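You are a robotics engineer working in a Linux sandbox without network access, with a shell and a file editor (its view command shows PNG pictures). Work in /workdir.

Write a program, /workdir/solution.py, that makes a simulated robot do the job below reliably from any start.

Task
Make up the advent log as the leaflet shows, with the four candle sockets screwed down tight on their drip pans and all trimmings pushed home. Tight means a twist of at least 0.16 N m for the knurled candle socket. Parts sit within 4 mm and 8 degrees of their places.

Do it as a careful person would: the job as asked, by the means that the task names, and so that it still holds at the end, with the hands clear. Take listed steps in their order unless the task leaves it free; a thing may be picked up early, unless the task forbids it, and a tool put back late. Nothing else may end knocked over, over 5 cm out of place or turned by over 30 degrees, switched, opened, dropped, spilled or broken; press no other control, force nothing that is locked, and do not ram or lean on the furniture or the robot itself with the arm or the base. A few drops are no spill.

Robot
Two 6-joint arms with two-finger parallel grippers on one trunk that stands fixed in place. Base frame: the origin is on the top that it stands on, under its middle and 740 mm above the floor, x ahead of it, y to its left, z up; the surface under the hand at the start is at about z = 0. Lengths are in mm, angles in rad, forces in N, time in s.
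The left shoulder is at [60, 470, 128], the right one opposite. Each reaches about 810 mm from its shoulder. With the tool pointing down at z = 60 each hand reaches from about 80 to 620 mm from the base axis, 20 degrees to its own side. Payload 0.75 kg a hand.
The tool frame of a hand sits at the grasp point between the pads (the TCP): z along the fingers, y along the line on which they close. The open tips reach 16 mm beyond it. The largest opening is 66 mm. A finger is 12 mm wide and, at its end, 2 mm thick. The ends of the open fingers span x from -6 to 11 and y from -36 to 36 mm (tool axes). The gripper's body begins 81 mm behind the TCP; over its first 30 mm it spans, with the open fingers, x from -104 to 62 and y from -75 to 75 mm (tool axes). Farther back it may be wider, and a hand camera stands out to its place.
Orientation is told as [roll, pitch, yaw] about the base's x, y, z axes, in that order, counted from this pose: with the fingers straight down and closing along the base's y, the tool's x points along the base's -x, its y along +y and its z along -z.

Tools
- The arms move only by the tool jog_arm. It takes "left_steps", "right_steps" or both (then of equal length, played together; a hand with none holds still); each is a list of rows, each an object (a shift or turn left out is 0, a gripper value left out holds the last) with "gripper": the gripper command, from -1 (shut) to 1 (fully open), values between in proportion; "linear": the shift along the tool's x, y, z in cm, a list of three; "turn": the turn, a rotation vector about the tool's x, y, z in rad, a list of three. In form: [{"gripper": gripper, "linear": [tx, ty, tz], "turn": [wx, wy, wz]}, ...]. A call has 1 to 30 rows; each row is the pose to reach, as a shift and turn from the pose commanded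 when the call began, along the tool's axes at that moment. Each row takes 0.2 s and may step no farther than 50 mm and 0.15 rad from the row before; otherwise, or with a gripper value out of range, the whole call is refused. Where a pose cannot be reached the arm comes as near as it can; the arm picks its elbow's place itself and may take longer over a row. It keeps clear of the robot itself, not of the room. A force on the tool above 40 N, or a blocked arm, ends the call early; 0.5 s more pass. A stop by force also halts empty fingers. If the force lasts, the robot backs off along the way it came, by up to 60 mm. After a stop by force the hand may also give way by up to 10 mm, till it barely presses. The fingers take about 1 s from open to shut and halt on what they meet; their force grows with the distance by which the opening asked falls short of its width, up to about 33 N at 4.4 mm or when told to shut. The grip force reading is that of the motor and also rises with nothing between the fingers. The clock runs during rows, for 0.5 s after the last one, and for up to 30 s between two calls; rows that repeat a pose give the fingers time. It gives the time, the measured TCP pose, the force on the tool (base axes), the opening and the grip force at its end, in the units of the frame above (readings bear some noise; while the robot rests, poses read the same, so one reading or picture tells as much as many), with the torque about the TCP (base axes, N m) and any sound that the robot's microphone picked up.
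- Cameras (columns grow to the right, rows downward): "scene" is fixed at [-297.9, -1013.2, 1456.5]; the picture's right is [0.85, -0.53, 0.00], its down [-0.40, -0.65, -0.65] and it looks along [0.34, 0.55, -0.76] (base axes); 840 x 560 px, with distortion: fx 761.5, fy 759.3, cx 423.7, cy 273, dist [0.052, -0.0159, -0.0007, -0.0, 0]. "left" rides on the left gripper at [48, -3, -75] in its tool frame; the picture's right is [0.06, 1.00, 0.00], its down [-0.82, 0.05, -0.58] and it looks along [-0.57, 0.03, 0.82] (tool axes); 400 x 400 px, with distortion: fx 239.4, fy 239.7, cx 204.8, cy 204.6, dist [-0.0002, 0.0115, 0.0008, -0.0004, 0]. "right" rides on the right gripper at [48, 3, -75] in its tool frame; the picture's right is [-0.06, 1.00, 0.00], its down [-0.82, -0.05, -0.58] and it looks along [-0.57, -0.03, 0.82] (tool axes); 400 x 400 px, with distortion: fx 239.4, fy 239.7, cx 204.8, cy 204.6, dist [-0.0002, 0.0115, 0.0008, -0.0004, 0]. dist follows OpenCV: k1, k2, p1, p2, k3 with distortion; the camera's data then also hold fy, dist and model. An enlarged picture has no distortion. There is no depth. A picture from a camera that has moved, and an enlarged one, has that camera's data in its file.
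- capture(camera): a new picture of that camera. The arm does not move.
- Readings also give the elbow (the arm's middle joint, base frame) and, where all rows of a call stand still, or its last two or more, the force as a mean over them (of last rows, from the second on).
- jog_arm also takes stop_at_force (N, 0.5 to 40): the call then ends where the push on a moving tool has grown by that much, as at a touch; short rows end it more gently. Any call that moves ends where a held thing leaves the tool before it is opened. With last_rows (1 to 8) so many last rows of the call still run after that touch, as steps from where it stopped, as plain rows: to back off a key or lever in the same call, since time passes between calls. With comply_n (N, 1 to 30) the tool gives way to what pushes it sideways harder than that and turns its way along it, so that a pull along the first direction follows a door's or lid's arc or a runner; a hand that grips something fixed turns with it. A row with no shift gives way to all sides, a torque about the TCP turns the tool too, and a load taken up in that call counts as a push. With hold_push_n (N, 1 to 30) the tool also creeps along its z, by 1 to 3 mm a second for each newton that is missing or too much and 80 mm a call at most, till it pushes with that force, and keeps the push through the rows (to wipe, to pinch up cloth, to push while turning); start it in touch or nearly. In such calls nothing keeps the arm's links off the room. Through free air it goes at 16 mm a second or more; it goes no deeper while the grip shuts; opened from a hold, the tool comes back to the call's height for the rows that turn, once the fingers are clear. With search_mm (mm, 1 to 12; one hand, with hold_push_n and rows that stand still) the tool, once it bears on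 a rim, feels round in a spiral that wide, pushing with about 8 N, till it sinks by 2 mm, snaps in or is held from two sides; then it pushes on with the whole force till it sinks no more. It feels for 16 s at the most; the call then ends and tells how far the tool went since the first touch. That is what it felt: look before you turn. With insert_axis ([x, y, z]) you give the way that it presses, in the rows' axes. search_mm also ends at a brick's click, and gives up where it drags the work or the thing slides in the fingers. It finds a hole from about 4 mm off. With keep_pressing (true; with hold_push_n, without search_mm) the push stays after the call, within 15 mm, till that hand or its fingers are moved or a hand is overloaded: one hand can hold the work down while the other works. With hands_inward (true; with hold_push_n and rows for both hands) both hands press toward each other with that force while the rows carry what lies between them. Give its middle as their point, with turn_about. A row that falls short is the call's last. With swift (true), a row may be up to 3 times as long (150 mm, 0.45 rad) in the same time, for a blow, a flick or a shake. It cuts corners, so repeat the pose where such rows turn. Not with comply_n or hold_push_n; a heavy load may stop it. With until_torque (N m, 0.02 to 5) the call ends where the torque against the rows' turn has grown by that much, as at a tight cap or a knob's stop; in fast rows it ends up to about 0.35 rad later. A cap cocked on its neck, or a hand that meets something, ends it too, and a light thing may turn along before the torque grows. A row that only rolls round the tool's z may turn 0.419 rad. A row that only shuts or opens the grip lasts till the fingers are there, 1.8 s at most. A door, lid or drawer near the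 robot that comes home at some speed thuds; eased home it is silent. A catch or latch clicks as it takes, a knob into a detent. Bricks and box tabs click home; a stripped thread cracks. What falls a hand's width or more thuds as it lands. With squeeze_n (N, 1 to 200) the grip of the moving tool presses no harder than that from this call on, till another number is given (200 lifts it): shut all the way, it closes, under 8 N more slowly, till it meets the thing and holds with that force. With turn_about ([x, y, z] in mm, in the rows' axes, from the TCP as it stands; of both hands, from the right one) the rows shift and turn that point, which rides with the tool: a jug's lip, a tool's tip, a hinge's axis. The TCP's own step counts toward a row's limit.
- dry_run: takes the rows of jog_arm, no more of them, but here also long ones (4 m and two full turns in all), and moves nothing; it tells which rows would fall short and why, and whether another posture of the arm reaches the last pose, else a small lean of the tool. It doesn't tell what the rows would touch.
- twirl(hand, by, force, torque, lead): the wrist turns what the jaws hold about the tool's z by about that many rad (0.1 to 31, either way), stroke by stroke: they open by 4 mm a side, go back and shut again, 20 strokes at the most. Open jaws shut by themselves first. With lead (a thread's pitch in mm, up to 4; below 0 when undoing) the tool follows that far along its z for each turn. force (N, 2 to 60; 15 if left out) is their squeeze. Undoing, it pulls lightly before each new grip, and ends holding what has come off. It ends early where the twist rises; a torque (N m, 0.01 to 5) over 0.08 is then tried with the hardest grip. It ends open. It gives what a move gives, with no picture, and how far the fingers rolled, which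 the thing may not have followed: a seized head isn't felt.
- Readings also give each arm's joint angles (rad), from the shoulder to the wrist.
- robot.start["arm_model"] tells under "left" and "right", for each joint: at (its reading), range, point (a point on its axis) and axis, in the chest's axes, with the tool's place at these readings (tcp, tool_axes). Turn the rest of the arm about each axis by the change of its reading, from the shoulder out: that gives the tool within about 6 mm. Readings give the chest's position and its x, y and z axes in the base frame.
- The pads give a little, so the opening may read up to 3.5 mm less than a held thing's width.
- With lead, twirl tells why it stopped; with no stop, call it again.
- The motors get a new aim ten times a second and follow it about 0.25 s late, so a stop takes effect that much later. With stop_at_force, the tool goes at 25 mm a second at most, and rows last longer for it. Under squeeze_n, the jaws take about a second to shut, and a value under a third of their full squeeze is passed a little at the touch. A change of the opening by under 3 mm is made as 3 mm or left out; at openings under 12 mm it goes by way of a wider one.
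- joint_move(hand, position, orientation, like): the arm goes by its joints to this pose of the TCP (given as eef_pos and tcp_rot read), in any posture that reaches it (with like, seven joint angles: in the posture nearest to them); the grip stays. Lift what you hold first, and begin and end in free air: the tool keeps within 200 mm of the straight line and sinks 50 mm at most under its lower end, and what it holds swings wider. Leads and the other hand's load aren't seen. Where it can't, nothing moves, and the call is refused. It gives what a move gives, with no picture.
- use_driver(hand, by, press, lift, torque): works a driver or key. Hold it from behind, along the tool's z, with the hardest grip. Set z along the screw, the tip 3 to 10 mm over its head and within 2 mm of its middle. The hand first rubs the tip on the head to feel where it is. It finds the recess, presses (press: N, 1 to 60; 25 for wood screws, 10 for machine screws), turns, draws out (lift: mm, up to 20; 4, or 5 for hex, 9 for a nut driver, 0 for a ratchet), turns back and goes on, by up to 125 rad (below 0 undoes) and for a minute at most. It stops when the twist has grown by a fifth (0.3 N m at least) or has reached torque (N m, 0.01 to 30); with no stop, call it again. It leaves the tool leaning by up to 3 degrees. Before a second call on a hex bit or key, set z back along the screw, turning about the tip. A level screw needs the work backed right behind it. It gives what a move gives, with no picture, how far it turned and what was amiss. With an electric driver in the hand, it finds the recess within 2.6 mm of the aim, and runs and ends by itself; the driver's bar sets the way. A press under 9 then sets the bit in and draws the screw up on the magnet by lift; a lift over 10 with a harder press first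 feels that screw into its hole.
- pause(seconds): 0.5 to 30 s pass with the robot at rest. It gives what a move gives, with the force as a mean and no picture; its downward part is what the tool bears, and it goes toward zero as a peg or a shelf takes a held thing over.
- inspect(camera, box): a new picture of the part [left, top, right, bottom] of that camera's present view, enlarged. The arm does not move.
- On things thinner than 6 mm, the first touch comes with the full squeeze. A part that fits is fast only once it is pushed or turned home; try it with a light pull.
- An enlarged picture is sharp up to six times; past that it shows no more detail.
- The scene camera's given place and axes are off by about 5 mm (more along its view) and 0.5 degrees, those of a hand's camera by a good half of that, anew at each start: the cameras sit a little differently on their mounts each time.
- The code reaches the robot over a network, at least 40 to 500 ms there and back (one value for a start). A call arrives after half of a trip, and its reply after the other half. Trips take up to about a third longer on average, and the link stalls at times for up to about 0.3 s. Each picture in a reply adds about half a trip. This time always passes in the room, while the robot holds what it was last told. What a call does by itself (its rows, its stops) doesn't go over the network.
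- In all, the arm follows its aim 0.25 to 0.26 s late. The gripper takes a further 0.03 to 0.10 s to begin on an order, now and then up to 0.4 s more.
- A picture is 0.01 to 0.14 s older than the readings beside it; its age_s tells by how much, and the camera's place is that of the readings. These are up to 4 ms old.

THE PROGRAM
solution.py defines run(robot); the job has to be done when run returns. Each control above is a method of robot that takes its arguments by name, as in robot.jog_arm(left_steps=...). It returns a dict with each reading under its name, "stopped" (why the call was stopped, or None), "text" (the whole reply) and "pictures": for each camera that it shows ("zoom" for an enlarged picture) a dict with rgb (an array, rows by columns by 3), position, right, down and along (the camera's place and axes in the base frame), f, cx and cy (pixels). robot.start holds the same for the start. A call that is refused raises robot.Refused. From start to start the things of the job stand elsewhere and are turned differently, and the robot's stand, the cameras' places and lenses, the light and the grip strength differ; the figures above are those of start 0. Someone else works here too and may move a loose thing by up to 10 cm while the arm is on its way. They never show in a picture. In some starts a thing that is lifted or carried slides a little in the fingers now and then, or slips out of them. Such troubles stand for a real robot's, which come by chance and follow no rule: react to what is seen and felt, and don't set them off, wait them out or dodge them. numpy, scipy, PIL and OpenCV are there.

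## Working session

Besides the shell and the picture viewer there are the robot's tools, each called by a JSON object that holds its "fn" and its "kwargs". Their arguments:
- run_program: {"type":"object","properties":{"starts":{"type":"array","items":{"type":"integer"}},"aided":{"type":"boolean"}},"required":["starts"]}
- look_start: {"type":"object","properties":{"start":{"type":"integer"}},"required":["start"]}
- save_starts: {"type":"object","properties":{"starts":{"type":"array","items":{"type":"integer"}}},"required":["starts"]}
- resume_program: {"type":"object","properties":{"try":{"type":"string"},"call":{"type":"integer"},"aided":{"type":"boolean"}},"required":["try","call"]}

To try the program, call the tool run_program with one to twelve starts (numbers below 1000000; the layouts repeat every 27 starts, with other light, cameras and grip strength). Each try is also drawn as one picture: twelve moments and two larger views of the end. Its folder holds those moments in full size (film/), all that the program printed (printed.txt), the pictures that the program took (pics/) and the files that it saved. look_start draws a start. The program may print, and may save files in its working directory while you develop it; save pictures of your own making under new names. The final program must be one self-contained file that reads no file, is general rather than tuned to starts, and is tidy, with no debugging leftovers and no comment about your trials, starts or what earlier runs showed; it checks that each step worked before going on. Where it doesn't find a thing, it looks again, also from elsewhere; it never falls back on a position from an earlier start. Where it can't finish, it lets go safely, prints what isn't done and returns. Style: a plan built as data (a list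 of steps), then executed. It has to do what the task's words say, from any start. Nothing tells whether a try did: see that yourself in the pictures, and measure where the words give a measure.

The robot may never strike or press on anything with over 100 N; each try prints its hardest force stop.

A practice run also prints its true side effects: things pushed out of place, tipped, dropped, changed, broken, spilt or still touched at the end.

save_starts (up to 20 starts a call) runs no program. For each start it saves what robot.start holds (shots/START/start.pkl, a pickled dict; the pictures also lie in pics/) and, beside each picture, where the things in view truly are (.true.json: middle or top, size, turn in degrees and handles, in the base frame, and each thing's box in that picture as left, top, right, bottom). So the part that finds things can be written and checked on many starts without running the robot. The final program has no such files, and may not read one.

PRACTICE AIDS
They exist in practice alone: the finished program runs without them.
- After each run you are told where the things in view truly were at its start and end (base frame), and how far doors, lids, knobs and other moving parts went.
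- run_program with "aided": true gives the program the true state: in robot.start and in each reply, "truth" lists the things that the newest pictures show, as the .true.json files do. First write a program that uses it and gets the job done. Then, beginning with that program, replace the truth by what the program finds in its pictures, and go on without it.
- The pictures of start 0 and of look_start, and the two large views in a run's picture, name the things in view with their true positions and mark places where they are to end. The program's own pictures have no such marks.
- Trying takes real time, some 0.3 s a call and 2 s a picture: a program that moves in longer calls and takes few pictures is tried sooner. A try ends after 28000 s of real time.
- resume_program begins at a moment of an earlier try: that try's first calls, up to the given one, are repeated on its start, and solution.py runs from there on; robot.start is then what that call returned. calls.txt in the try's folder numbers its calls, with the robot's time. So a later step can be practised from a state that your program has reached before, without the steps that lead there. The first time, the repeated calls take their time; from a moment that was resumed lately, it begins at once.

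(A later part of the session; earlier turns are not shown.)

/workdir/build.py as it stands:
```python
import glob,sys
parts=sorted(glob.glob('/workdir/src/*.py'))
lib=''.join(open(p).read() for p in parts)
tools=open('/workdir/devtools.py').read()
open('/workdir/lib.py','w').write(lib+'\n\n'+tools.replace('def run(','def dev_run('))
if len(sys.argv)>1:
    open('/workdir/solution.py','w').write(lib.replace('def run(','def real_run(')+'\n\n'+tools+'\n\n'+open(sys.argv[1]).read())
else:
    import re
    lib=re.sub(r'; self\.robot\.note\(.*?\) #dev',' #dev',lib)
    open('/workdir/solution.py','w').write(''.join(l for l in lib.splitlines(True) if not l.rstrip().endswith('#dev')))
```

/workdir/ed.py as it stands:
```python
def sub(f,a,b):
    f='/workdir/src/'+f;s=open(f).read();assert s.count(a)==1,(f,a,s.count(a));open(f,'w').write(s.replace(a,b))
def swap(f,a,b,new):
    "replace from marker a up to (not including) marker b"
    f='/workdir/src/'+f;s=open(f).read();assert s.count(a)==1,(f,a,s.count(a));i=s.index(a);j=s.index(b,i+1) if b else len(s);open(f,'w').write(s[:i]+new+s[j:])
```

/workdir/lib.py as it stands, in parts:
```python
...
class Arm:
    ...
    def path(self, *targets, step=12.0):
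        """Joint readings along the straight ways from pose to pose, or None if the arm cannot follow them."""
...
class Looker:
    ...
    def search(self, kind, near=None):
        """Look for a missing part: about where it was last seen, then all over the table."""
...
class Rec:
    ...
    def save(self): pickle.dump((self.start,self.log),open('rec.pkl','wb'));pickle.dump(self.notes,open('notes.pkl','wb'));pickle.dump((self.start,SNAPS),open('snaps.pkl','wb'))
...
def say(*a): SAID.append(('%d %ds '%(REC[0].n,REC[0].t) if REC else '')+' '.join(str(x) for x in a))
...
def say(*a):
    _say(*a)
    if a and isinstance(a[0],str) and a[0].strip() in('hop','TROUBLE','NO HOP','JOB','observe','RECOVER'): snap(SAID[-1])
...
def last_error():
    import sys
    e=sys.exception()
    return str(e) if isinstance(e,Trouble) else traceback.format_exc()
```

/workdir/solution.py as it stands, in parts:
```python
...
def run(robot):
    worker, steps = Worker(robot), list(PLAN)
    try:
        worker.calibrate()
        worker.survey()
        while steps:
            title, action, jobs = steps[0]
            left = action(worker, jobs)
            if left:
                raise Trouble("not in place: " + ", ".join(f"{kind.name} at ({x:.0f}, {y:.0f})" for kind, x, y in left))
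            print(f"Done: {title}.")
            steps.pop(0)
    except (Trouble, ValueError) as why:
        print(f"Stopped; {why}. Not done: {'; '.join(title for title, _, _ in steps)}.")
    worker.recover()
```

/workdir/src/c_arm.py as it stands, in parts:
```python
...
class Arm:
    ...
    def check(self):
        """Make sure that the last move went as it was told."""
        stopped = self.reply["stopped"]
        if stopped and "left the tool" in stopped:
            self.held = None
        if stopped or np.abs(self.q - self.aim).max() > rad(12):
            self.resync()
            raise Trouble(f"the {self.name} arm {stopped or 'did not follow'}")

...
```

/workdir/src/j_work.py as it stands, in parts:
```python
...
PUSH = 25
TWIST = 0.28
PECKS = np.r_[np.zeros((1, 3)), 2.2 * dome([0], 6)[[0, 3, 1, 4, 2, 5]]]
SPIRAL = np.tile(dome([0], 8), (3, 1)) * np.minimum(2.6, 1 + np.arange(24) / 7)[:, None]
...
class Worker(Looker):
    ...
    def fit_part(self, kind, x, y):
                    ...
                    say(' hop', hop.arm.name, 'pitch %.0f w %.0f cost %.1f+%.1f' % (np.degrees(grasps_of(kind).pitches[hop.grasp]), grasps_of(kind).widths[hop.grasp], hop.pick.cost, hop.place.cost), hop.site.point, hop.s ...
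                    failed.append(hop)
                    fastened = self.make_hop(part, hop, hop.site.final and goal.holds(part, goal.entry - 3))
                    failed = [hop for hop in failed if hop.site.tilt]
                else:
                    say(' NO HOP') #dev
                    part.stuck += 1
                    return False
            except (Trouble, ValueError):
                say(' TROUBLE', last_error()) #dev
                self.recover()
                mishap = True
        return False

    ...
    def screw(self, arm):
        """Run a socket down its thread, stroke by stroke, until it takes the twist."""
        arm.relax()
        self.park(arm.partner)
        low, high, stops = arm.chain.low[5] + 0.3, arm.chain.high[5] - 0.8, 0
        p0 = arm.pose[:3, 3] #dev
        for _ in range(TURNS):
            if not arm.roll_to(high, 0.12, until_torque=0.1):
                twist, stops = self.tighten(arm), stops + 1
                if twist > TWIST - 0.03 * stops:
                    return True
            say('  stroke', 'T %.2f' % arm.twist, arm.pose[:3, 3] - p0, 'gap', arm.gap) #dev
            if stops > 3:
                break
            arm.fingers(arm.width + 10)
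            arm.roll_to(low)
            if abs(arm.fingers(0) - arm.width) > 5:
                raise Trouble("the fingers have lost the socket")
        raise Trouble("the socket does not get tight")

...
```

View /workdir/runs/032_start207/film.png

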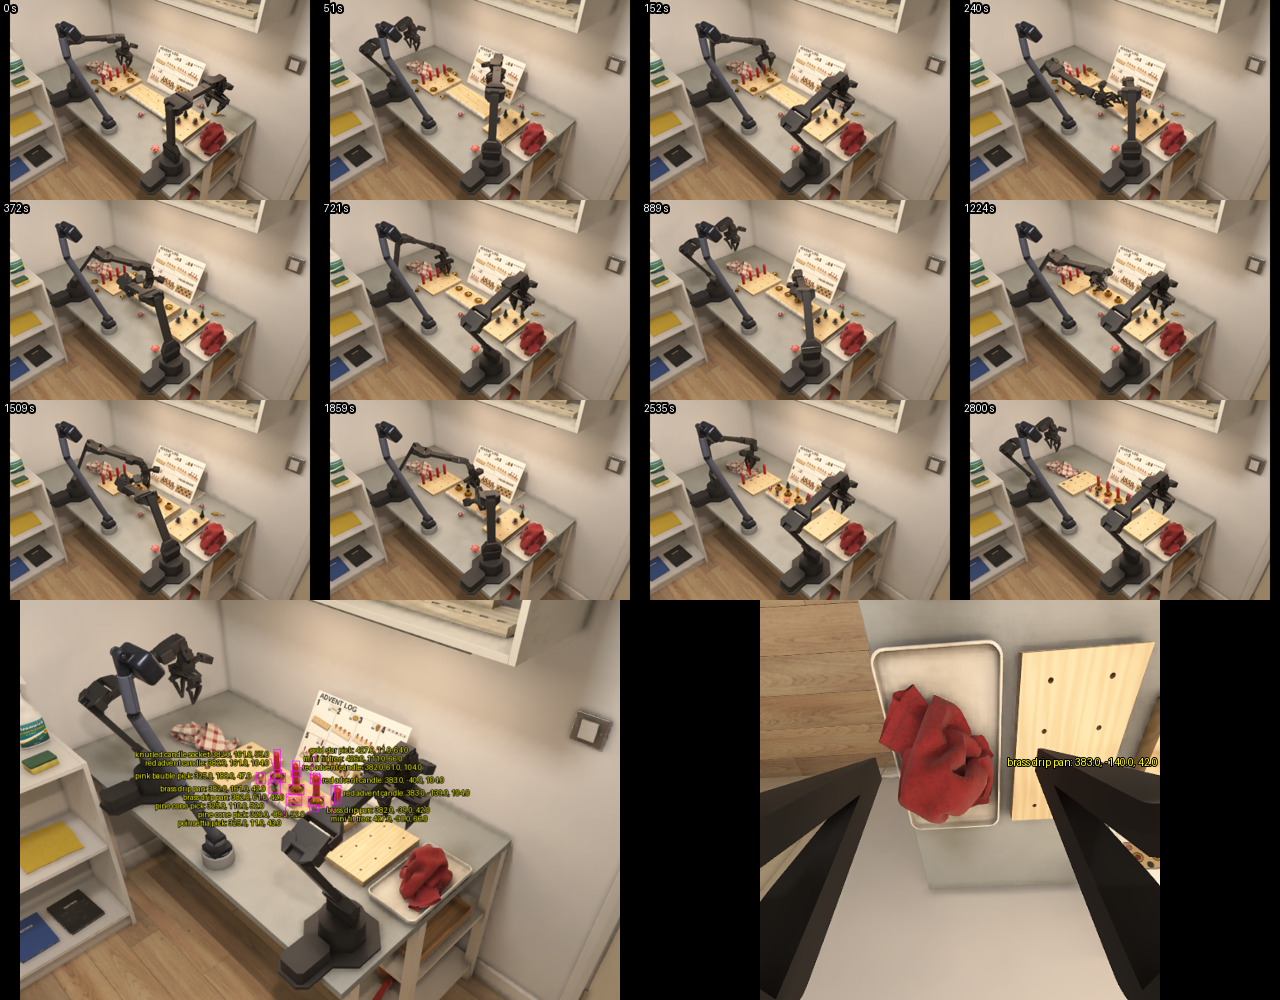

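```bash
cd /workdir && python3 - <<'EOF'
import glob,os,re
from PIL import Image, ImageDraw
def num(p): return int(os.path.basename(p).split('_')[0])
rows=[]
for s in range(200,209):
    ps=sorted(glob.glob(f'runs/032_start{s}/pics/*.png'),key=num)
    print(s,len(ps),[num(p) for p in ps[-8:]])
ps=sorted(glob.glob('runs/032_start207/pics/*.png'),key=num)[-6:]
W=Image.new('RGB',(1500,1000))
for i,p in enumerate(ps):
    im=Image.open(p).convert('RGB').resize((500,500));ImageDraw.Draw(im).text((4,4),os.path.basename(p),fill='yellow');W.paste(im,(i%3*500,i//3*500))
W.save('v/a.png')
EOF
```

```text
200 307 [1644, 1647, 1658, 1660, 1662, 1664, 1667, 1669]
201 312 [1656, 1659, 1671, 1673, 1675, 1677, 1680, 1682]
202 267 [1440, 1443, 1454, 1456, 1458, 1460, 1463, 1465]
203 325 [1730, 1733, 1745, 1747, 1749, 1751, 1754, 1756]
204 296 [1613, 1616, 1627, 1629, 1631, 1633, 1636, 1638]
205 283 [1581, 1586, 1599, 1601, 1603, 1605, 1608, 1610]
206 309 [1712, 1715, 1728, 1731, 1733, 1735, 1738, 1740]
207 288 [1606, 1609, 1621, 1623, 1625, 1627, 1630, 1632]
208 324 [1687, 1690, 1703, 1706, 1708, 1710, 1713, 1715]
```

View /workdir/v/a.png

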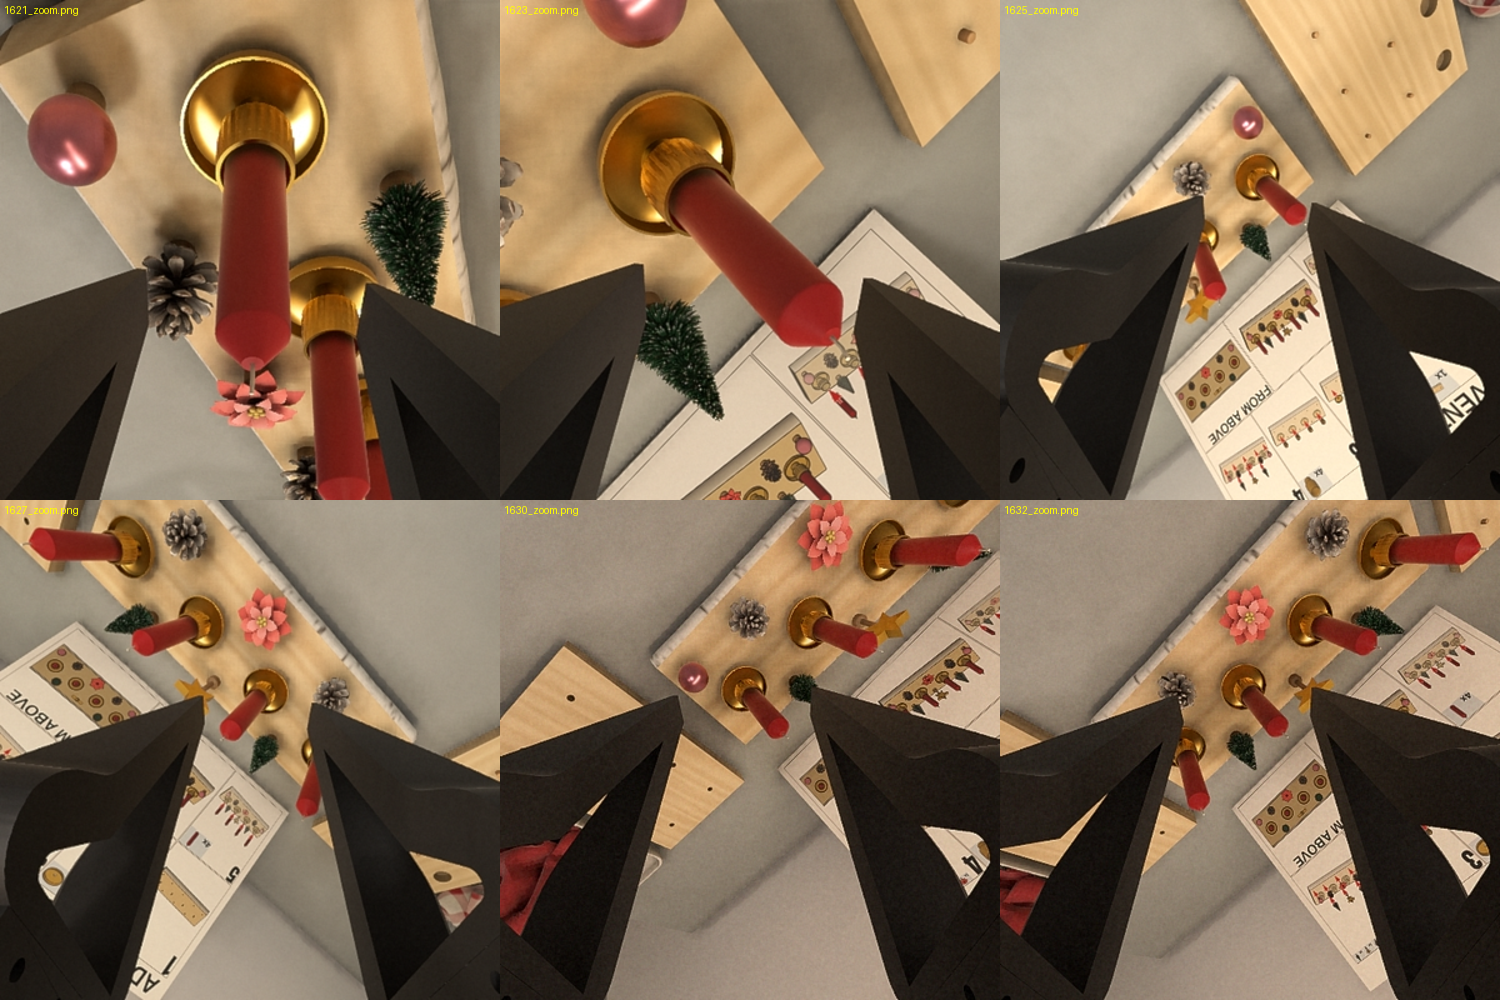

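```bash
cd /workdir && grep -v -E ' s (jog_arm|joint_move|inspect)$' runs/032_start20*/calls.txt | head -20; python3 - <<'EOF'
import glob,re,numpy as np
acc=[];n=0
for f in sorted(glob.glob('runs/0(29|3[01])*/log.txt') or glob.glob('runs/029*/log.txt')+glob.glob('runs/030*/log.txt')+glob.glob('runs/031*/log.txt')):
    seq=[]
    for l in open(f):
        if 'JOB' in l:
            if seq: acc.append((f[5:18],seq))
            seq=[]
        if 'tighten' in l:
            m=re.search(r'tighten \[([^\]]*)\]',l)
            v=np.array([float(x) for x in m.group(1).replace(',',' ').split()])/100
            seq.append(round(float(np.convolve(np.r_[0,0,v],np.ones(3)/3).max()),3))
best=np.array([max(s) for _,s in acc]);print(len(acc),np.percentile(best,[0,2,5,10,50,100]))
print([a for a in acc if len(a[1])>1 or max(a[1])<0.27])
EOF
grep -h -E 'stroke T|tighten|roll stop' runs/031_start120/log.txt | head -14 | cut -c1-220
```

```text
108 [0.238   0.25456 0.26035 0.27    0.289   0.396  ]
[('029_start35/l', [0.26]), ('029_start35/l', [0.254]), ('029_start45/l', [0.26]), ('029_start45/l', [0.158, 0.307]), ('029_start53/l', [0.202, 0.288]), ('029_start71/l', [0.258]), ('029_start71/l', [0.177, 0.288]), ('029_start71/l', [0.262]), ('030_start109/', [0.266]), ('030_start113/', [0.268]), ('030_start113/', [0.247, 0.31]), ('030_start115/', [0.225, 0.347]), ('030_start117/', [0.195, 0.294]), ('030_start117/', [0.261]), ('030_start118/', [0.253]), ('031_start123/', [0.238, 0.169, 0.198]), ('031_start132/', [0.16, 0.286]), ('031_start132/', [0.239, 0.303])]
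371 551s   stroke T 0.04 [ 0.3 -1.4  0.1] gap 26.6
376 571s   stroke T 0.01 [-0.5  0.8 -0.2] gap 26.3
381 591s   stroke T 0.04 [0.2 0.2 0.5] gap 26.6
386 610s   stroke T 0.02 [ 0.  -0.   0.4] gap 25.9
391 628s   roll stop stopped in row 7 (right hand): the torque grew by the amount asked; the commanded pose is now the measured one | stopped in row 7 (right hand): the torque grew by the amount asked; the commanded pose
396 632s   tighten [ 3.5 21.3 30.5 30.5 31.5] [-0.5  0.2  0. ] gap 25.9 
493 785s   stroke T 0.03 [-0.6 -3.9 -0.5] gap 27.0
498 804s   stroke T 0.05 [-1.2 -0.7 -0. ] gap 26.3
503 823s   stroke T 0.05 [-0.8 -0.1 -0.1] gap 27.0
508 841s   stroke T 0.04 [-0.9 -0.4  0.2] gap 26.3
512 855s   roll stop stopped in row 23 (right hand): the torque grew by the amount asked; the commanded pose is now the measured one | stopped in row 23 (right hand): the torque grew by the amount asked; the commanded po
524 865s   tighten [ 6.2 18.2 17.9 19.2 26.2 29.  26.2 27.4 15.6  7.1 12.1 13.8] [-0.9 -0.7 -0.3] gap 26.3 
622 1015s   stroke T 0.05 [ 0.2 -0.2 -0.1] gap 26.3
627 1035s   stroke T 0.04 [ 0.1 -0.1  0.2] gap 27.0
```

```bash
cd /workdir && cat > x1.py <<'EOF'
from ed import *
sub('j_work.py','''TWIST = 0.28
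''','''TWIST, LEAST_TWIST, WRIST_FRICTION = 0.28, 0.16, 0.05
''')
sub('j_work.py','''                if twist > TWIST - 0.03 * stops:
                    return True
''','''                if twist > max(TWIST - 0.03 * stops, LEAST_TWIST + WRIST_FRICTION):
                    print(f"A socket is tight at about {twist - WRIST_FRICTION:.2f} N m.")
                    return True
''')
sub('j_work.py','''            except (Trouble, ValueError):
                say(' TROUBLE', last_error()) #dev
''','''            except (Trouble, ValueError) as why:
                print(f"Setback with the {kind.name}: {why}.")
                say(' TROUBLE', last_error()) #dev
''')
EOF
python3 - < x1.py && python3 build.py && python3 lint.py && python3 -c "import solution" && diff bak/solution_032.py solution.py; head -40 solution.py; grep -n -i -E '\b(trial|tries|debug|earlier|start [0-9]|runs?)\b' solution.py | head -20; grep -n -E 'open\(|pickle|np\.load|imread|truth' solution.py; grep -h 'TROUBLE' runs/031*/log.txt | cut -c1-260 | head -30
```

```text
long lines [] lines 2345
[]
1911c1911
< TWIST = 0.28
---
> TWIST, LEAST_TWIST, WRIST_FRICTION = 0.28, 0.16, 0.05
2005c2005,2006
<             except (Trouble, ValueError):
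---
>             except (Trouble, ValueError) as why:
>                 print(f"Setback with the {kind.name}: {why}.")
2248c2249,2250
<                 if twist > TWIST - 0.03 * stops:
---
>                 if twist > max(TWIST - 0.03 * stops, LEAST_TWIST + WRIST_FRICTION):
>                     print(f"A socket is tight at about {twist - WRIST_FRICTION:.2f} N m.")
import contextlib
import functools
import itertools
import math
from dataclasses import dataclass, field

import cv2
import numpy as np
from scipy import ndimage
from scipy.optimize import least_squares
from scipy.sparse.csgraph import dijkstra
from scipy.spatial import ConvexHull
from scipy.spatial.transform import Rotation

# ---------------------------------------------------------------- geometry

X, Y, Z = np.eye(3)
DOWN = np.diag([-1.0, 1.0, -1.0])
rad = np.radians


class Trouble(Exception):
    """A step did not work out."""


def norm(v):
    return np.linalg.norm(v, axis=-1)


def unit(v):
    v = np.asarray(v, float)
    return v / np.maximum(norm(v), 1e-12)[..., None]


def turn(vector):
    """Rotation matrix of a rotation vector, or of each one in a stack."""
    vector = np.array(vector, float)
    if vector.ndim == 1:
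        return cv2.Rodrigues(vector)[0]
    return Rotation.from_rotvec(vector).as_matrix()
417:        """Run through these commanded joint angles, one a row, or more rows where the step is long."""
803:    """Texture that runs both ways, so that plain edges do not count."""
863:        run = np.r_[0, np.cumsum(norm(edges))]
864:        count = int(np.clip(run[-1] / step, 3, 400))
865:        at = (np.arange(count) + 0.5) * run[-1] / count
866:        edge = np.searchsorted(run, at) - 1
867:        share = ((at - run[edge]) / (run[edge + 1] - run[edge]))[:, None]
1035:    tries = []
1040:            tries.append(Part(kind, frame(rotation, point - rotation @ kind.middle)))
1043:            tries += [Part(kind, part.pose @ roll) for part in tries[:2] for roll in STAR_ROLLS]
1044:        tries = [fit(part, scenes[:3 if keep > 3 else None], reaches, (8, 8, 8, 0.1, 0.1, 0.3), 3.0) for part in tries]
1045:        tries = sorted(tries, key=lambda part: -credit(part, solids))[:keep]
1046:    return refine(tries[0], scenes, (3, 2.5, 2), 2.0)
1102:    tries = [fit(Part(kind, flat(x + dx, y + dy, 0)), scenes, (40, 30, 20, 12, 8, 5, 3, 3),
1104:    return max(tries, key=lambda part: part.score)
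1644:    tries = [fit(Part(PAN, shifted(pan.pose, axes @ shift)), scenes, (7, 5, 3, 2, 1.5, 1.2),
1646:    seen = max(tries, key=lambda part: part.score)
1905:ROUNDS, TRIES, PROBES, TURNS = 3, 9, 4, 10
1973:        for _ in range(TRIES):
2129:        held, axes, tries = arm.held, arm.pose[:3, :3], []
1235 1993s  TROUBLE the right arm stopped in row 7 (right hand): the force on the tool changed by as much as was asked; the commanded pose now lies on the row's line, as far along as the tool got
1063 2038s  TROUBLE the pine cone sits too askew in the fingers
306 469s  TROUBLE the socket is not where it was
885 1491s  TROUBLE the right arm cannot reach there
1162 1928s  TROUBLE the pine cone finds no way in
801 1424s  TROUBLE the bauble sits too askew in the fingers
917 1605s  TROUBLE the right arm stopped in row 1 (right hand): the held thing left the tool; the commanded pose is now the measured one
1276 2017s  TROUBLE the poinsettia sits too askew in the fingers
2717 3649s  TROUBLE the right arm finds no place to look from
662 1141s  TROUBLE the left arm stopped in row 7 (left hand): the force on the tool changed by as much as was asked; the commanded pose now lies on the row's line, as far along as the tool got
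685 1178s  TROUBLE the left arm stopped in row 7 (left hand): the force on the tool changed by as much as was asked; the commanded pose now lies on the row's line, as far along as the tool got
1006 1769s  TROUBLE the fingers missed the star
529 959s  TROUBLE the socket is not where it was
550 991s  TROUBLE the socket is not where it was
155 226s  TROUBLE the drip pan sits too askew in the fingers
290 426s  TROUBLE the right arm stopped (right hand): the force on the tool passed its limit at 40 N (the readings are from after the stop); the commanded pose is now the measured one
849 1378s  TROUBLE the pine cone sits too askew in the fingers
1143 1824s  TROUBLE the tree sits too askew in the fingers
```

```bash
cd /workdir && cat > x1.py <<'EOF'
from ed import *
sub('c_arm.py','''{stopped or 'did not follow'}")''','''{(stopped or 'did not follow').split(';')[0]}")''')
sub('a_geometry.py','''import contextlib
''','''"""Make up the advent log: drip pans, sockets, trimmings and candles, in the leaflet's order.

The arms are calibrated on the log's holes, and the parts are found by fitting their shapes to the hand cameras' pictures.
One hand places each part while the other watches, and each result is checked. The plan is at the end of this file.
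Lengths are in mm, angles in rad and forces in N.
"""
import contextlib
''')
EOF
python3 - < x1.py && python3 build.py && python3 lint.py && python3 -c "import solution" && cp solution.py bak/solution_033.py && cp -r src bak/src8 && md5sum solution.py
```

```text
long lines [] lines 2351
[]
589bf7bfa28f2d1ffc2b9ffa476dd08e  solution.py
```

{"fn": "run_program", "kwargs": {"starts": [209,210,211,212,213,214,215,216,217]}}

```text
start 209: the program ran to its end; ended at 2919 s after 1686 calls; force stops 0; side effects: none; picture: runs/033_start209/film.png
truly, at the start (base frame, mm): brass drip pan middle [251.0, 296.0, 24.0], turned -87.0 degrees; red advent candle middle [244.0, 420.0, 56.0], turned -87.0 degrees; brass drip pan middle [194.0, 110.0, 6.0], turned -161.0 degrees; red advent candle middle [312.0, 423.0, 56.0], turned -87.0 degrees; brass drip pan middle [438.0, 271.0, 24.0], turned -92.0 degrees; red advent candle middle [380.0, 427.0, 56.0], turned -87.0 degrees; brass drip pan middle [480.0, 377.0, 24.0], turned -169.0 degrees; red advent candle middle [448.0, 431.0, 56.0], turned -87.0 degrees; mini fir tree middle [614.0, -304.0, 14.0], turned -146.0 degrees; mini fir tree middle [370.0, -214.0, 14.0], turned -73.0 degrees; gold star pick middle [493.0, -168.0, 7.0], turned -142.0 degrees; pine cone pick middle [330.0, -275.0, 40.0], turned -90.0 degrees; pine cone pick middle [523.0, -284.0, 34.0], turned 143.0 degrees; pink bauble pick middle [215.0, -77.0, 11.0], turned 55.0 degrees; pink bauble pick middle [330.0, -355.0, 35.0], turned -90.0 degrees; knurled candle socket middle [266.0, 143.0, 14.0], turned -68.0 degrees
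truly, at the end (base frame, mm): brass drip pan middle [382.0, 60.0, 42.0], turned -101.0 degrees; red advent candle middle [382.0, 160.0, 104.0], turned -122.0 degrees; brass drip pan middle [383.0, -39.0, 42.0], turned 176.0 degrees; red advent candle middle [382.0, -40.0, 104.0], turned 25.0 degrees; brass drip pan middle [383.0, -139.0, 42.0], turned 175.0 degrees; red advent candle middle [383.0, -140.0, 104.0], turned 69.0 degrees; brass drip pan middle [381.0, 160.0, 42.0], turned 156.0 degrees; red advent candle middle [381.0, 61.0, 104.0], turned -134.0 degrees; mini fir tree middle [427.0, -90.0, 66.0], turned 171.0 degrees; mini fir tree middle [425.0, 110.0, 66.0], turned 71.0 degrees; gold star pick middle [426.0, 10.0, 64.0], turned 88.0 degrees; pine cone pick middle [324.0, 110.0, 52.0], turned 104.0 degrees; pine cone pick middle [326.0, -90.0, 52.0], turned -17.0 degrees; pink bauble pick middle [324.0, 188.0, 47.0], turned 147.0 degrees; pink bauble pick middle [326.0, -168.0, 47.0], turned -67.0 degrees; poinsettia pick middle [325.0, 10.0, 43.0], turned -100.0 degrees
Done: lay the drip pans over the studs.
A socket is tight at about 0.25 N m.
A socket is tight at about 0.24 N m.
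A socket is tight at about 0.29 N m.
A socket is tight at about 0.24 N m.
Done: screw the sockets down tight.
Setback with the pine cone: the fingers missed the pine cone.
Setback with the pine cone: the fingers missed the pine cone.
Done: push the trimmings home.
Done: stand the candles in the sockets.
Done: look the log over.

start 210: the program ran to its end; ended at 2373 s after 1460 calls; force stops 0; side effects: none; picture: runs/033_start210/film.png
truly, at the start (base frame, mm): brass drip pan middle [269.0, 297.0, 24.0], turned -92.0 degrees; red advent candle middle [274.0, 421.0, 56.0], turned -92.0 degrees; brass drip pan middle [223.0, 134.0, 6.0], turned -99.0 degrees; red advent candle middle [342.0, 418.0, 56.0], turned -92.0 degrees; brass drip pan middle [239.0, 487.0, 6.0], turned 25.0 degrees; red advent candle middle [409.0, 416.0, 56.0], turned -92.0 degrees; brass drip pan middle [539.0, 276.0, 6.0], turned -28.0 degrees; red advent candle middle [477.0, 414.0, 56.0], turned -92.0 degrees; mini fir tree middle [552.0, -287.0, 14.0], turned 28.0 degrees; mini fir tree middle [398.0, -275.0, 54.0], turned -90.0 degrees; gold star pick middle [482.0, -85.0, 7.0], turned -2.0 degrees; pine cone pick middle [487.0, -199.0, 18.0], turned -67.0 degrees; pine cone pick middle [546.0, -375.0, 34.0], turned -143.0 degrees; pink bauble pick middle [104.0, -289.0, 11.0], turned 66.0 degrees; pink bauble pick middle [330.0, -355.0, 35.0], turned -90.0 degrees; poinsettia pick middle [108.0, -335.0, 25.0], turned -93.0 degrees
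truly, at the end (base frame, mm): brass drip pan middle [386.0, 60.0, 42.0], turned -101.0 degrees; red advent candle middle [385.0, 160.0, 104.0], turned -125.0 degrees; brass drip pan middle [386.0, -141.0, 42.0], turned -133.0 degrees; red advent candle middle [386.0, -40.0, 104.0], turned 24.0 degrees; brass drip pan middle [385.0, 160.0, 42.0], turned 13.0 degrees; red advent candle middle [386.0, -141.0, 104.0], turned 81.0 degrees; brass drip pan middle [386.0, -41.0, 42.0], turned -70.0 degrees; red advent candle middle [385.0, 60.0, 104.0], turned -137.0 degrees; mini fir tree middle [429.0, -90.0, 66.0], turned 76.0 degrees; mini fir tree middle [429.0, 110.0, 66.0], turned 134.0 degrees; gold star pick middle [429.0, 10.0, 64.0], turned 91.0 degrees; pine cone pick middle [328.0, 109.0, 52.0], turned -19.0 degrees; pine cone pick middle [329.0, -90.0, 52.0], turned -98.0 degrees; pink bauble pick middle [327.0, 188.0, 47.0], turned 105.0 degrees; pink bauble pick middle [329.0, -169.0, 47.0], turned -68.0 degrees; poinsettia pick middle [328.0, 9.0, 43.0], turned -6.0 degrees
Done: lay the drip pans over the studs.
A socket is tight at about 0.25 N m.
A socket is tight at about 0.25 N m.
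A socket is tight at about 0.25 N m.
A socket is tight at about 0.23 N m.
Done: screw the sockets down tight.
Done: push the trimmings home.
Done: stand the candles in the sockets.
Done: look the log over.

start 211: the program ran to its end; ended at 2819 s after 1673 calls; force stops 1, the hardest at 40 N; side effects: none; picture: runs/033_start211/film.png
truly, at the start (base frame, mm): brass drip pan middle [262.0, 289.0, 24.0], turned -90.0 degrees; red advent candle middle [262.0, 413.0, 56.0], turned -90.0 degrees; brass drip pan middle [330.0, 289.0, 24.0], turned -90.0 degrees; red advent candle middle [330.0, 413.0, 56.0], turned -90.0 degrees; brass drip pan middle [230.0, 98.0, 6.0], turned 53.0 degrees; red advent candle middle [398.0, 413.0, 56.0], turned -90.0 degrees; brass drip pan middle [530.0, 279.0, 6.0], turned 156.0 degrees; red advent candle middle [466.0, 413.0, 56.0], turned -90.0 degrees; mini fir tree middle [494.0, -199.0, 14.0], turned -46.0 degrees; mini fir tree middle [560.0, -286.0, 16.0], turned 18.0 degrees; gold star pick middle [603.0, -335.0, 7.0], turned -108.0 degrees; pine cone pick middle [330.0, -275.0, 40.0], turned -90.0 degrees; pine cone pick middle [480.0, -64.0, 23.0], turned -177.0 degrees; pink bauble pick middle [170.0, -63.0, 11.0], turned -3.0 degrees; pink bauble pick middle [330.0, -355.0, 35.0], turned -90.0 degrees; poinsettia pick middle [213.0, -325.0, 25.0], turned 131.0 degrees
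truly, at the end (base frame, mm): brass drip pan middle [390.0, 60.0, 42.0], turned -103.0 degrees; red advent candle middle [390.0, 159.0, 104.0], turned -124.0 degrees; brass drip pan middle [388.0, -40.0, 42.0], turned 56.0 degrees; red advent candle middle [388.0, -41.0, 104.0], turned 66.0 degrees; brass drip pan middle [387.0, -140.0, 42.0], turned -37.0 degrees; red advent candle middle [387.0, -141.0, 104.0], turned 80.0 degrees; brass drip pan middle [389.0, 159.0, 42.0], turned -62.0 degrees; red advent candle middle [389.0, 60.0, 104.0], turned -124.0 degrees; mini fir tree middle [433.0, 109.0, 66.0], turned 18.0 degrees; mini fir tree middle [431.0, -91.0, 66.0], turned -118.0 degrees; gold star pick middle [432.0, 9.0, 64.0], turned 90.0 degrees; pine cone pick middle [330.0, -90.0, 52.0], turned -79.0 degrees; pine cone pick middle [333.0, 110.0, 52.0], turned 78.0 degrees; pink bauble pick middle [334.0, 188.0, 47.0], turned 41.0 degrees; pink bauble pick middle [330.0, -168.0, 47.0], turned -68.0 degrees; poinsettia pick middle [331.0, 10.0, 43.0], turned 134.0 degrees
Setback with the drip pan: the drip pan sits too askew in the fingers.
Done: lay the drip pans over the studs.
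A socket is tight at about 0.24 N m.
A socket is tight at about 0.24 N m.
A socket is tight at about 0.24 N m.
A socket is tight at about 0.24 N m.
Done: screw the sockets down tight.
Done: push the trimmings home.
Done: stand the candles in the sockets.
Done: look the log over.

start 212: the program ran to its end; ended at 2679 s after 1696 calls; force stops 0; side effects: none; picture: runs/033_start212/film.png
truly, at the start (base frame, mm): brass drip pan middle [262.0, 339.0, 24.0], turned -90.0 degrees; red advent candle middle [262.0, 463.0, 56.0], turned -90.0 degrees; brass drip pan middle [216.0, 212.0, 6.0], turned -165.0 degrees; red advent candle middle [330.0, 463.0, 56.0], turned -90.0 degrees; brass drip pan middle [398.0, 339.0, 24.0], turned -90.0 degrees; red advent candle middle [398.0, 463.0, 56.0], turned -90.0 degrees; brass drip pan middle [493.0, 369.0, 24.0], turned 97.0 degrees; mini fir tree middle [466.0, -305.0, 54.0], turned -90.0 degrees; mini fir tree middle [483.0, -50.0, 14.0], turned -158.0 degrees; gold star pick middle [637.0, -245.0, 7.0], turned 70.0 degrees; pine cone pick middle [310.0, -182.0, 40.0], turned -2.0 degrees; pine cone pick middle [398.0, -305.0, 40.0], turned -90.0 degrees; pink bauble pick middle [164.0, -69.0, 11.0], turned 162.0 degrees; pink bauble pick middle [330.0, -305.0, 35.0], turned -90.0 degrees; poinsettia pick middle [206.0, -311.0, 15.0], turned -30.0 degrees; knurled candle socket middle [216.0, 520.0, 14.0], turned 29.0 degrees
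truly, at the end (base frame, mm): brass drip pan middle [383.0, 114.0, 42.0], turned -102.0 degrees; red advent candle middle [382.0, 214.0, 104.0], turned -125.0 degrees; brass drip pan middle [383.0, -87.0, 42.0], turned 161.0 degrees; red advent candle middle [384.0, 14.0, 104.0], turned -155.0 degrees; brass drip pan middle [384.0, 13.0, 42.0], turned -129.0 degrees; red advent candle middle [384.0, -87.0, 104.0], turned 42.0 degrees; brass drip pan middle [383.0, 213.0, 42.0], turned 73.0 degrees; red advent candle middle [383.0, 114.0, 104.0], turned -146.0 degrees; mini fir tree middle [428.0, -36.0, 66.0], turned -68.0 degrees; mini fir tree middle [427.0, 164.0, 66.0], turned -67.0 degrees; gold star pick middle [427.0, 64.0, 64.0], turned 91.0 degrees; pine cone pick middle [326.0, 163.0, 52.0], turned 31.0 degrees; pine cone pick middle [327.0, -36.0, 52.0], turned -56.0 degrees; pink bauble pick middle [326.0, 241.0, 47.0], turned -134.0 degrees; pink bauble pick middle [327.0, -115.0, 47.0], turned -68.0 degrees; poinsettia pick middle [327.0, 63.0, 43.0], turned -165.0 degrees
Done: lay the drip pans over the studs.
A socket is tight at about 0.28 N m.
Setback with the socket: the left arm stopped in row 7 (left hand): the force on the tool changed by as much as was asked.
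Setback with the socket: the left arm stopped in row 7 (left hand): the force on the tool changed by as much as was asked.
A socket is tight at about 0.29 N m.
A socket is tight at about 0.25 N m.
A socket is tight at about 0.27 N m.
Done: screw the sockets down tight.
Done: push the trimmings home.
Done: stand the candles in the sockets.
Done: look the log over.

start 213: the program ran to its end; ended at 2852 s after 1525 calls; force stops 1, the hardest at 40 N; side effects: none; picture: runs/033_start213/film.png
truly, at the start (base frame, mm): brass drip pan middle [276.0, 290.0, 24.0], turned -87.0 degrees; red advent candle middle [269.0, 413.0, 56.0], turned -87.0 degrees; brass drip pan middle [163.0, 179.0, 6.0], turned -56.0 degrees; red advent candle middle [337.0, 417.0, 56.0], turned -87.0 degrees; brass drip pan middle [372.0, 276.0, 24.0], turned -169.0 degrees; red advent candle middle [405.0, 421.0, 56.0], turned -87.0 degrees; brass drip pan middle [506.0, 285.0, 24.0], turned 113.0 degrees; red advent candle middle [473.0, 425.0, 56.0], turned -87.0 degrees; mini fir tree middle [594.0, -305.0, 14.0], turned 45.0 degrees; mini fir tree middle [398.0, -275.0, 54.0], turned -90.0 degrees; gold star pick middle [563.0, -351.0, 7.0], turned 100.0 degrees; pine cone pick middle [334.0, -214.0, 28.0], turned -81.0 degrees; pine cone pick middle [492.0, -108.0, 34.0], turned 78.0 degrees; pink bauble pick middle [193.0, -317.0, 11.0], turned -33.0 degrees; pink bauble pick middle [330.0, -355.0, 35.0], turned -90.0 degrees; poinsettia pick middle [262.0, -355.0, 31.0], turned -90.0 degrees
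truly, at the end (base frame, mm): brass drip pan middle [384.0, 64.0, 42.0], turned -100.0 degrees; red advent candle middle [384.0, 63.0, 104.0], turned -131.0 degrees; brass drip pan middle [383.0, -36.0, 42.0], turned 149.0 degrees; red advent candle middle [382.0, -137.0, 104.0], turned 104.0 degrees; brass drip pan middle [381.0, -136.0, 42.0], turned 135.0 degrees; red advent candle middle [383.0, -37.0, 104.0], turned -135.0 degrees; brass drip pan middle [384.0, 163.0, 42.0], turned 78.0 degrees; red advent candle middle [385.0, 163.0, 104.0], turned -131.0 degrees; mini fir tree middle [427.0, -87.0, 66.0], turned -161.0 degrees; mini fir tree middle [428.0, 113.0, 66.0], turned 102.0 degrees; gold star pick middle [427.0, 13.0, 64.0], turned -90.0 degrees; pine cone pick middle [327.0, 113.0, 52.0], turned 18.0 degrees; pine cone pick middle [326.0, -86.0, 52.0], turned 92.0 degrees; pink bauble pick middle [328.0, 191.0, 47.0], turned 134.0 degrees; poinsettia pick middle [326.0, 13.0, 43.0], turned -69.0 degrees; knurled candle socket middle [383.0, -37.0, 55.0], turned -33.0 degrees
Done: lay the drip pans over the studs.
A socket is tight at about 0.25 N m.
A socket is tight at about 0.25 N m.
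A socket is tight at about 0.25 N m.
A socket is tight at about 0.23 N m.
Done: screw the sockets down tight.
Setback with the pine cone: the right arm stopped in row 6 (right hand): the force on the tool changed by as much as was asked.
Done: push the trimmings home.
Done: stand the candles in the sockets.
Done: look the log over.

start 214: the program ran to its end; ended at 2975 s after 1627 calls; force stops 1, the hardest at 45 N; side effects: none; picture: runs/033_start214/film.png
truly, at the start (base frame, mm): brass drip pan middle [262.0, 289.0, 24.0], turned -90.0 degrees; red advent candle middle [262.0, 413.0, 56.0], turned -90.0 degrees; brass drip pan middle [396.0, 328.0, 24.0], turned 8.0 degrees; red advent candle middle [330.0, 413.0, 56.0], turned -90.0 degrees; brass drip pan middle [205.0, 20.0, 6.0], turned 6.0 degrees; red advent candle middle [398.0, 413.0, 56.0], turned -90.0 degrees; brass drip pan middle [556.0, 431.0, 6.0], turned 110.0 degrees; red advent candle middle [466.0, 413.0, 56.0], turned -90.0 degrees; mini fir tree middle [466.0, -355.0, 54.0], turned -90.0 degrees; mini fir tree middle [579.0, -361.0, 14.0], turned -8.0 degrees; gold star pick middle [466.0, -275.0, 52.0], turned -90.0 degrees; pine cone pick middle [398.0, -355.0, 40.0], turned -90.0 degrees; pink bauble pick middle [213.0, -182.0, 11.0], turned -155.0 degrees; pink bauble pick middle [545.0, -252.0, 11.0], turned 116.0 degrees; poinsettia pick middle [139.0, -355.0, 25.0], turned -126.0 degrees; knurled candle socket middle [239.0, 146.0, 14.0], turned 163.0 degrees
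truly, at the end (base frame, mm): brass drip pan middle [382.0, -41.0, 42.0], turned 90.0 degrees; red advent candle middle [383.0, 158.0, 104.0], turned -125.0 degrees; brass drip pan middle [382.0, 59.0, 42.0], turned -14.0 degrees; red advent candle middle [382.0, -42.0, 104.0], turned 66.0 degrees; brass drip pan middle [382.0, -142.0, 42.0], turned 138.0 degrees; red advent candle middle [382.0, -142.0, 104.0], turned 111.0 degrees; brass drip pan middle [383.0, 158.0, 42.0], turned -143.0 degrees; red advent candle middle [383.0, 58.0, 104.0], turned -135.0 degrees; mini fir tree middle [427.0, 108.0, 66.0], turned 143.0 degrees; mini fir tree middle [426.0, -92.0, 66.0], turned -174.0 degrees; gold star pick middle [426.0, 8.0, 64.0], turned 89.0 degrees; pine cone pick middle [326.0, 109.0, 52.0], turned 50.0 degrees; pine cone pick middle [325.0, -91.0, 52.0], turned -51.0 degrees; pink bauble pick middle [326.0, 186.0, 47.0], turned -100.0 degrees; poinsettia pick middle [325.0, 9.0, 43.0], turned 29.0 degrees; knurled candle socket middle [383.0, 58.0, 55.0], turned -13.0 degrees
Setback with the drip pan: the drip pan sits too askew in the fingers.
Setback with the drip pan: the right arm stopped (right hand): the force on the tool passed its limit at 45 N (the readings are from after the stop).
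Done: lay the drip pans over the studs.
A socket is tight at about 0.26 N m.
A socket is tight at about 0.23 N m.
A socket is tight at about 0.24 N m.
A socket is tight at about 0.24 N m.
Done: screw the sockets down tight.
Setback with the pine cone: the fingers missed the pine cone.
Done: push the trimmings home.
Done: stand the candles in the sockets.
Done: look the log over.

start 215: the program ran to its end; ended at 2683 s after 1659 calls; force stops 0; side effects: none; picture: runs/033_start215/film.png
truly, at the start (base frame, mm): brass drip pan middle [262.0, 289.0, 24.0], turned -90.0 degrees; red advent candle middle [262.0, 413.0, 56.0], turned -90.0 degrees; brass drip pan middle [220.0, 45.0, 6.0], turned 179.0 degrees; red advent candle middle [330.0, 413.0, 56.0], turned -90.0 degrees; brass drip pan middle [429.0, 267.0, 24.0], turned -62.0 degrees; red advent candle middle [398.0, 413.0, 56.0], turned -90.0 degrees; brass drip pan middle [553.0, 348.0, 6.0], turned 150.0 degrees; mini fir tree middle [592.0, -219.0, 15.0], turned -1.0 degrees; mini fir tree middle [456.0, -213.0, 14.0], turned 61.0 degrees; gold star pick middle [610.0, -322.0, 7.0], turned 39.0 degrees; pine cone pick middle [487.0, -80.0, 34.0], turned 176.0 degrees; pine cone pick middle [398.0, -355.0, 40.0], turned -90.0 degrees; pink bauble pick middle [192.0, -32.0, 11.0], turned -13.0 degrees; pink bauble pick middle [330.0, -355.0, 35.0], turned -90.0 degrees; poinsettia pick middle [109.0, -340.0, 25.0], turned 89.0 degrees; knurled candle socket middle [522.0, 443.0, 14.0], turned -171.0 degrees
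truly, at the end (base frame, mm): brass drip pan middle [383.0, 60.0, 42.0], turned -102.0 degrees; red advent candle middle [385.0, 160.0, 104.0], turned -124.0 degrees; brass drip pan middle [382.0, -40.0, 42.0], turned 153.0 degrees; red advent candle middle [383.0, -40.0, 104.0], turned 66.0 degrees; brass drip pan middle [381.0, -140.0, 42.0], turned -62.0 degrees; red advent candle middle [382.0, -140.0, 104.0], turned 110.0 degrees; brass drip pan middle [385.0, 159.0, 42.0], turned 118.0 degrees; red advent candle middle [384.0, 60.0, 104.0], turned -124.0 degrees; mini fir tree middle [426.0, -91.0, 66.0], turned -12.0 degrees; mini fir tree middle [428.0, 109.0, 66.0], turned 116.0 degrees; gold star pick middle [427.0, 9.0, 64.0], turned -92.0 degrees; pine cone pick middle [327.0, 110.0, 52.0], turned -161.0 degrees; pine cone pick middle [325.0, -90.0, 52.0], turned -52.0 degrees; pink bauble pick middle [328.0, 188.0, 47.0], turned 39.0 degrees; pink bauble pick middle [324.0, -168.0, 47.0], turned -68.0 degrees; poinsettia pick middle [326.0, 10.0, 43.0], turned -86.0 degrees
Setback with the drip pan: the fingers missed the drip pan.
Done: lay the drip pans over the studs.
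A socket is tight at about 0.21 N m.
A socket is tight at about 0.23 N m.
A socket is tight at about 0.25 N m.
A socket is tight at about 0.23 N m.
Done: screw the sockets down tight.
Done: push the trimmings home.
Done: stand the candles in the sockets.
Done: look the log over.

start 216: the program ran to its end; ended at 2617 s after 1595 calls; force stops 0; side effects: none; picture: runs/033_start216/film.png
truly, at the start (base frame, mm): brass drip pan middle [262.0, 289.0, 24.0], turned -90.0 degrees; red advent candle middle [262.0, 413.0, 56.0], turned -90.0 degrees; brass drip pan middle [436.0, 289.0, 24.0], turned 145.0 degrees; red advent candle middle [330.0, 413.0, 56.0], turned -90.0 degrees; brass drip pan middle [190.0, 285.0, 6.0], turned 167.0 degrees; red advent candle middle [398.0, 413.0, 56.0], turned -90.0 degrees; brass drip pan middle [550.0, 419.0, 6.0], turned 27.0 degrees; red advent candle middle [466.0, 413.0, 56.0], turned -90.0 degrees; mini fir tree middle [519.0, -251.0, 14.0], turned -26.0 degrees; mini fir tree middle [700.0, -202.0, 14.0], turned 65.0 degrees; gold star pick middle [581.0, -388.0, 7.0], turned -132.0 degrees; pine cone pick middle [330.0, -275.0, 40.0], turned -90.0 degrees; pine cone pick middle [398.0, -355.0, 40.0], turned -90.0 degrees; pink bauble pick middle [244.0, -8.0, 11.0], turned -9.0 degrees; pink bauble pick middle [419.0, -219.0, 11.0], turned -104.0 degrees; poinsettia pick middle [205.0, -366.0, 25.0], turned -99.0 degrees
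truly, at the end (base frame, mm): brass drip pan middle [381.0, -39.0, 42.0], turned 68.0 degrees; red advent candle middle [383.0, 160.0, 104.0], turned -124.0 degrees; brass drip pan middle [381.0, -140.0, 42.0], turned 75.0 degrees; red advent candle middle [382.0, -40.0, 104.0], turned 25.0 degrees; brass drip pan middle [382.0, 60.0, 42.0], turned 141.0 degrees; red advent candle middle [381.0, -140.0, 104.0], turned 82.0 degrees; brass drip pan middle [383.0, 159.0, 42.0], turned -7.0 degrees; red advent candle middle [382.0, 60.0, 104.0], turned -135.0 degrees; mini fir tree middle [426.0, 110.0, 66.0], turned -34.0 degrees; mini fir tree middle [425.0, -90.0, 66.0], turned -103.0 degrees; gold star pick middle [426.0, 10.0, 64.0], turned 91.0 degrees; pine cone pick middle [325.0, 110.0, 52.0], turned 104.0 degrees; pine cone pick middle [325.0, -90.0, 52.0], turned -51.0 degrees; pink bauble pick middle [324.0, -168.0, 47.0], turned -45.0 degrees; pink bauble pick middle [326.0, 188.0, 47.0], turned -169.0 degrees; poinsettia pick middle [325.0, 10.0, 43.0], turned -76.0 degrees
Done: lay the drip pans over the studs.
A socket is tight at about 0.24 N m.
A socket is tight at about 0.23 N m.
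A socket is tight at about 0.23 N m.
A socket is tight at about 0.25 N m.
Done: screw the sockets down tight.
Done: push the trimmings home.
Done: stand the candles in the sockets.
Done: look the log over.

start 217: the program ran to its end; ended at 2620 s after 1457 calls; force stops 0; side effects: none; picture: runs/033_start217/film.png
truly, at the start (base frame, mm): brass drip pan middle [262.0, 289.0, 24.0], turned -90.0 degrees; red advent candle middle [262.0, 413.0, 56.0], turned -90.0 degrees; brass drip pan middle [234.0, 482.0, 6.0], turned -118.0 degrees; red advent candle middle [330.0, 413.0, 56.0], turned -90.0 degrees; brass drip pan middle [185.0, 365.0, 6.0], turned 176.0 degrees; red advent candle middle [398.0, 413.0, 56.0], turned -90.0 degrees; brass drip pan middle [428.0, 289.0, 24.0], turned 18.0 degrees; red advent candle middle [466.0, 413.0, 56.0], turned -90.0 degrees; mini fir tree middle [466.0, -355.0, 54.0], turned -90.0 degrees; mini fir tree middle [398.0, -275.0, 54.0], turned -90.0 degrees; gold star pick middle [466.0, -275.0, 52.0], turned -90.0 degrees; pine cone pick middle [240.0, -60.0, 34.0], turned 88.0 degrees; pine cone pick middle [398.0, -355.0, 40.0], turned -90.0 degrees; pink bauble pick middle [244.0, -126.0, 11.0], turned -51.0 degrees; pink bauble pick middle [671.0, -304.0, 11.0], turned 19.0 degrees; poinsettia pick middle [593.0, -301.0, 25.0], turned -179.0 degrees
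truly, at the end (base frame, mm): brass drip pan middle [384.0, -40.0, 42.0], turned 68.0 degrees; red advent candle middle [383.0, 161.0, 104.0], turned -125.0 degrees; brass drip pan middle [383.0, 160.0, 42.0], turned 176.0 degrees; red advent candle middle [384.0, -40.0, 104.0], turned 66.0 degrees; brass drip pan middle [383.0, 61.0, 42.0], turned -49.0 degrees; red advent candle middle [384.0, -140.0, 104.0], turned 108.0 degrees; brass drip pan middle [384.0, -140.0, 42.0], turned -47.0 degrees; red advent candle middle [383.0, 61.0, 104.0], turned -135.0 degrees; mini fir tree middle [428.0, -89.0, 66.0], turned -59.0 degrees; mini fir tree middle [427.0, 111.0, 66.0], turned -60.0 degrees; gold star pick middle [427.0, 10.0, 64.0], turned 88.0 degrees; pine cone pick middle [326.0, 110.0, 52.0], turned 108.0 degrees; pine cone pick middle [327.0, -90.0, 52.0], turned -50.0 degrees; pink bauble pick middle [326.0, 188.0, 47.0], turned 128.0 degrees; pink bauble pick middle [327.0, -168.0, 47.0], turned 107.0 degrees; poinsettia pick middle [326.0, 10.0, 43.0], turned -128.0 degrees
Done: lay the drip pans over the studs.
A socket is tight at about 0.24 N m.
A socket is tight at about 0.23 N m.
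A socket is tight at about 0.25 N m.
A socket is tight at about 0.23 N m.
Done: screw the sockets down tight.
Done: push the trimmings home.
Done: stand the candles in the sockets.
Done: look the log over.
```

```bash
cd /workdir && cat > lk.py <<'EOF'
import glob,os,sys
from PIL import Image, ImageDraw
def num(p): return int(os.path.basename(p).split('_')[0])
runs=sys.argv[1:]
W=Image.new('RGB',(1600,400*len(runs)))
for r,run in enumerate(runs):
    ps=sorted(glob.glob(f'runs/{run}/pics/*.png'),key=num)[-4:]
    for i,p in enumerate(ps):
        im=Image.open(p).convert('RGB').resize((400,400));ImageDraw.Draw(im).text((4,4),run+' '+os.path.basename(p),fill='yellow');W.paste(im,(i*400,r*400))
W.save('v/a.png')
EOF
python3 lk.py 033_start213 033_start214
```

```text
(no output)
```

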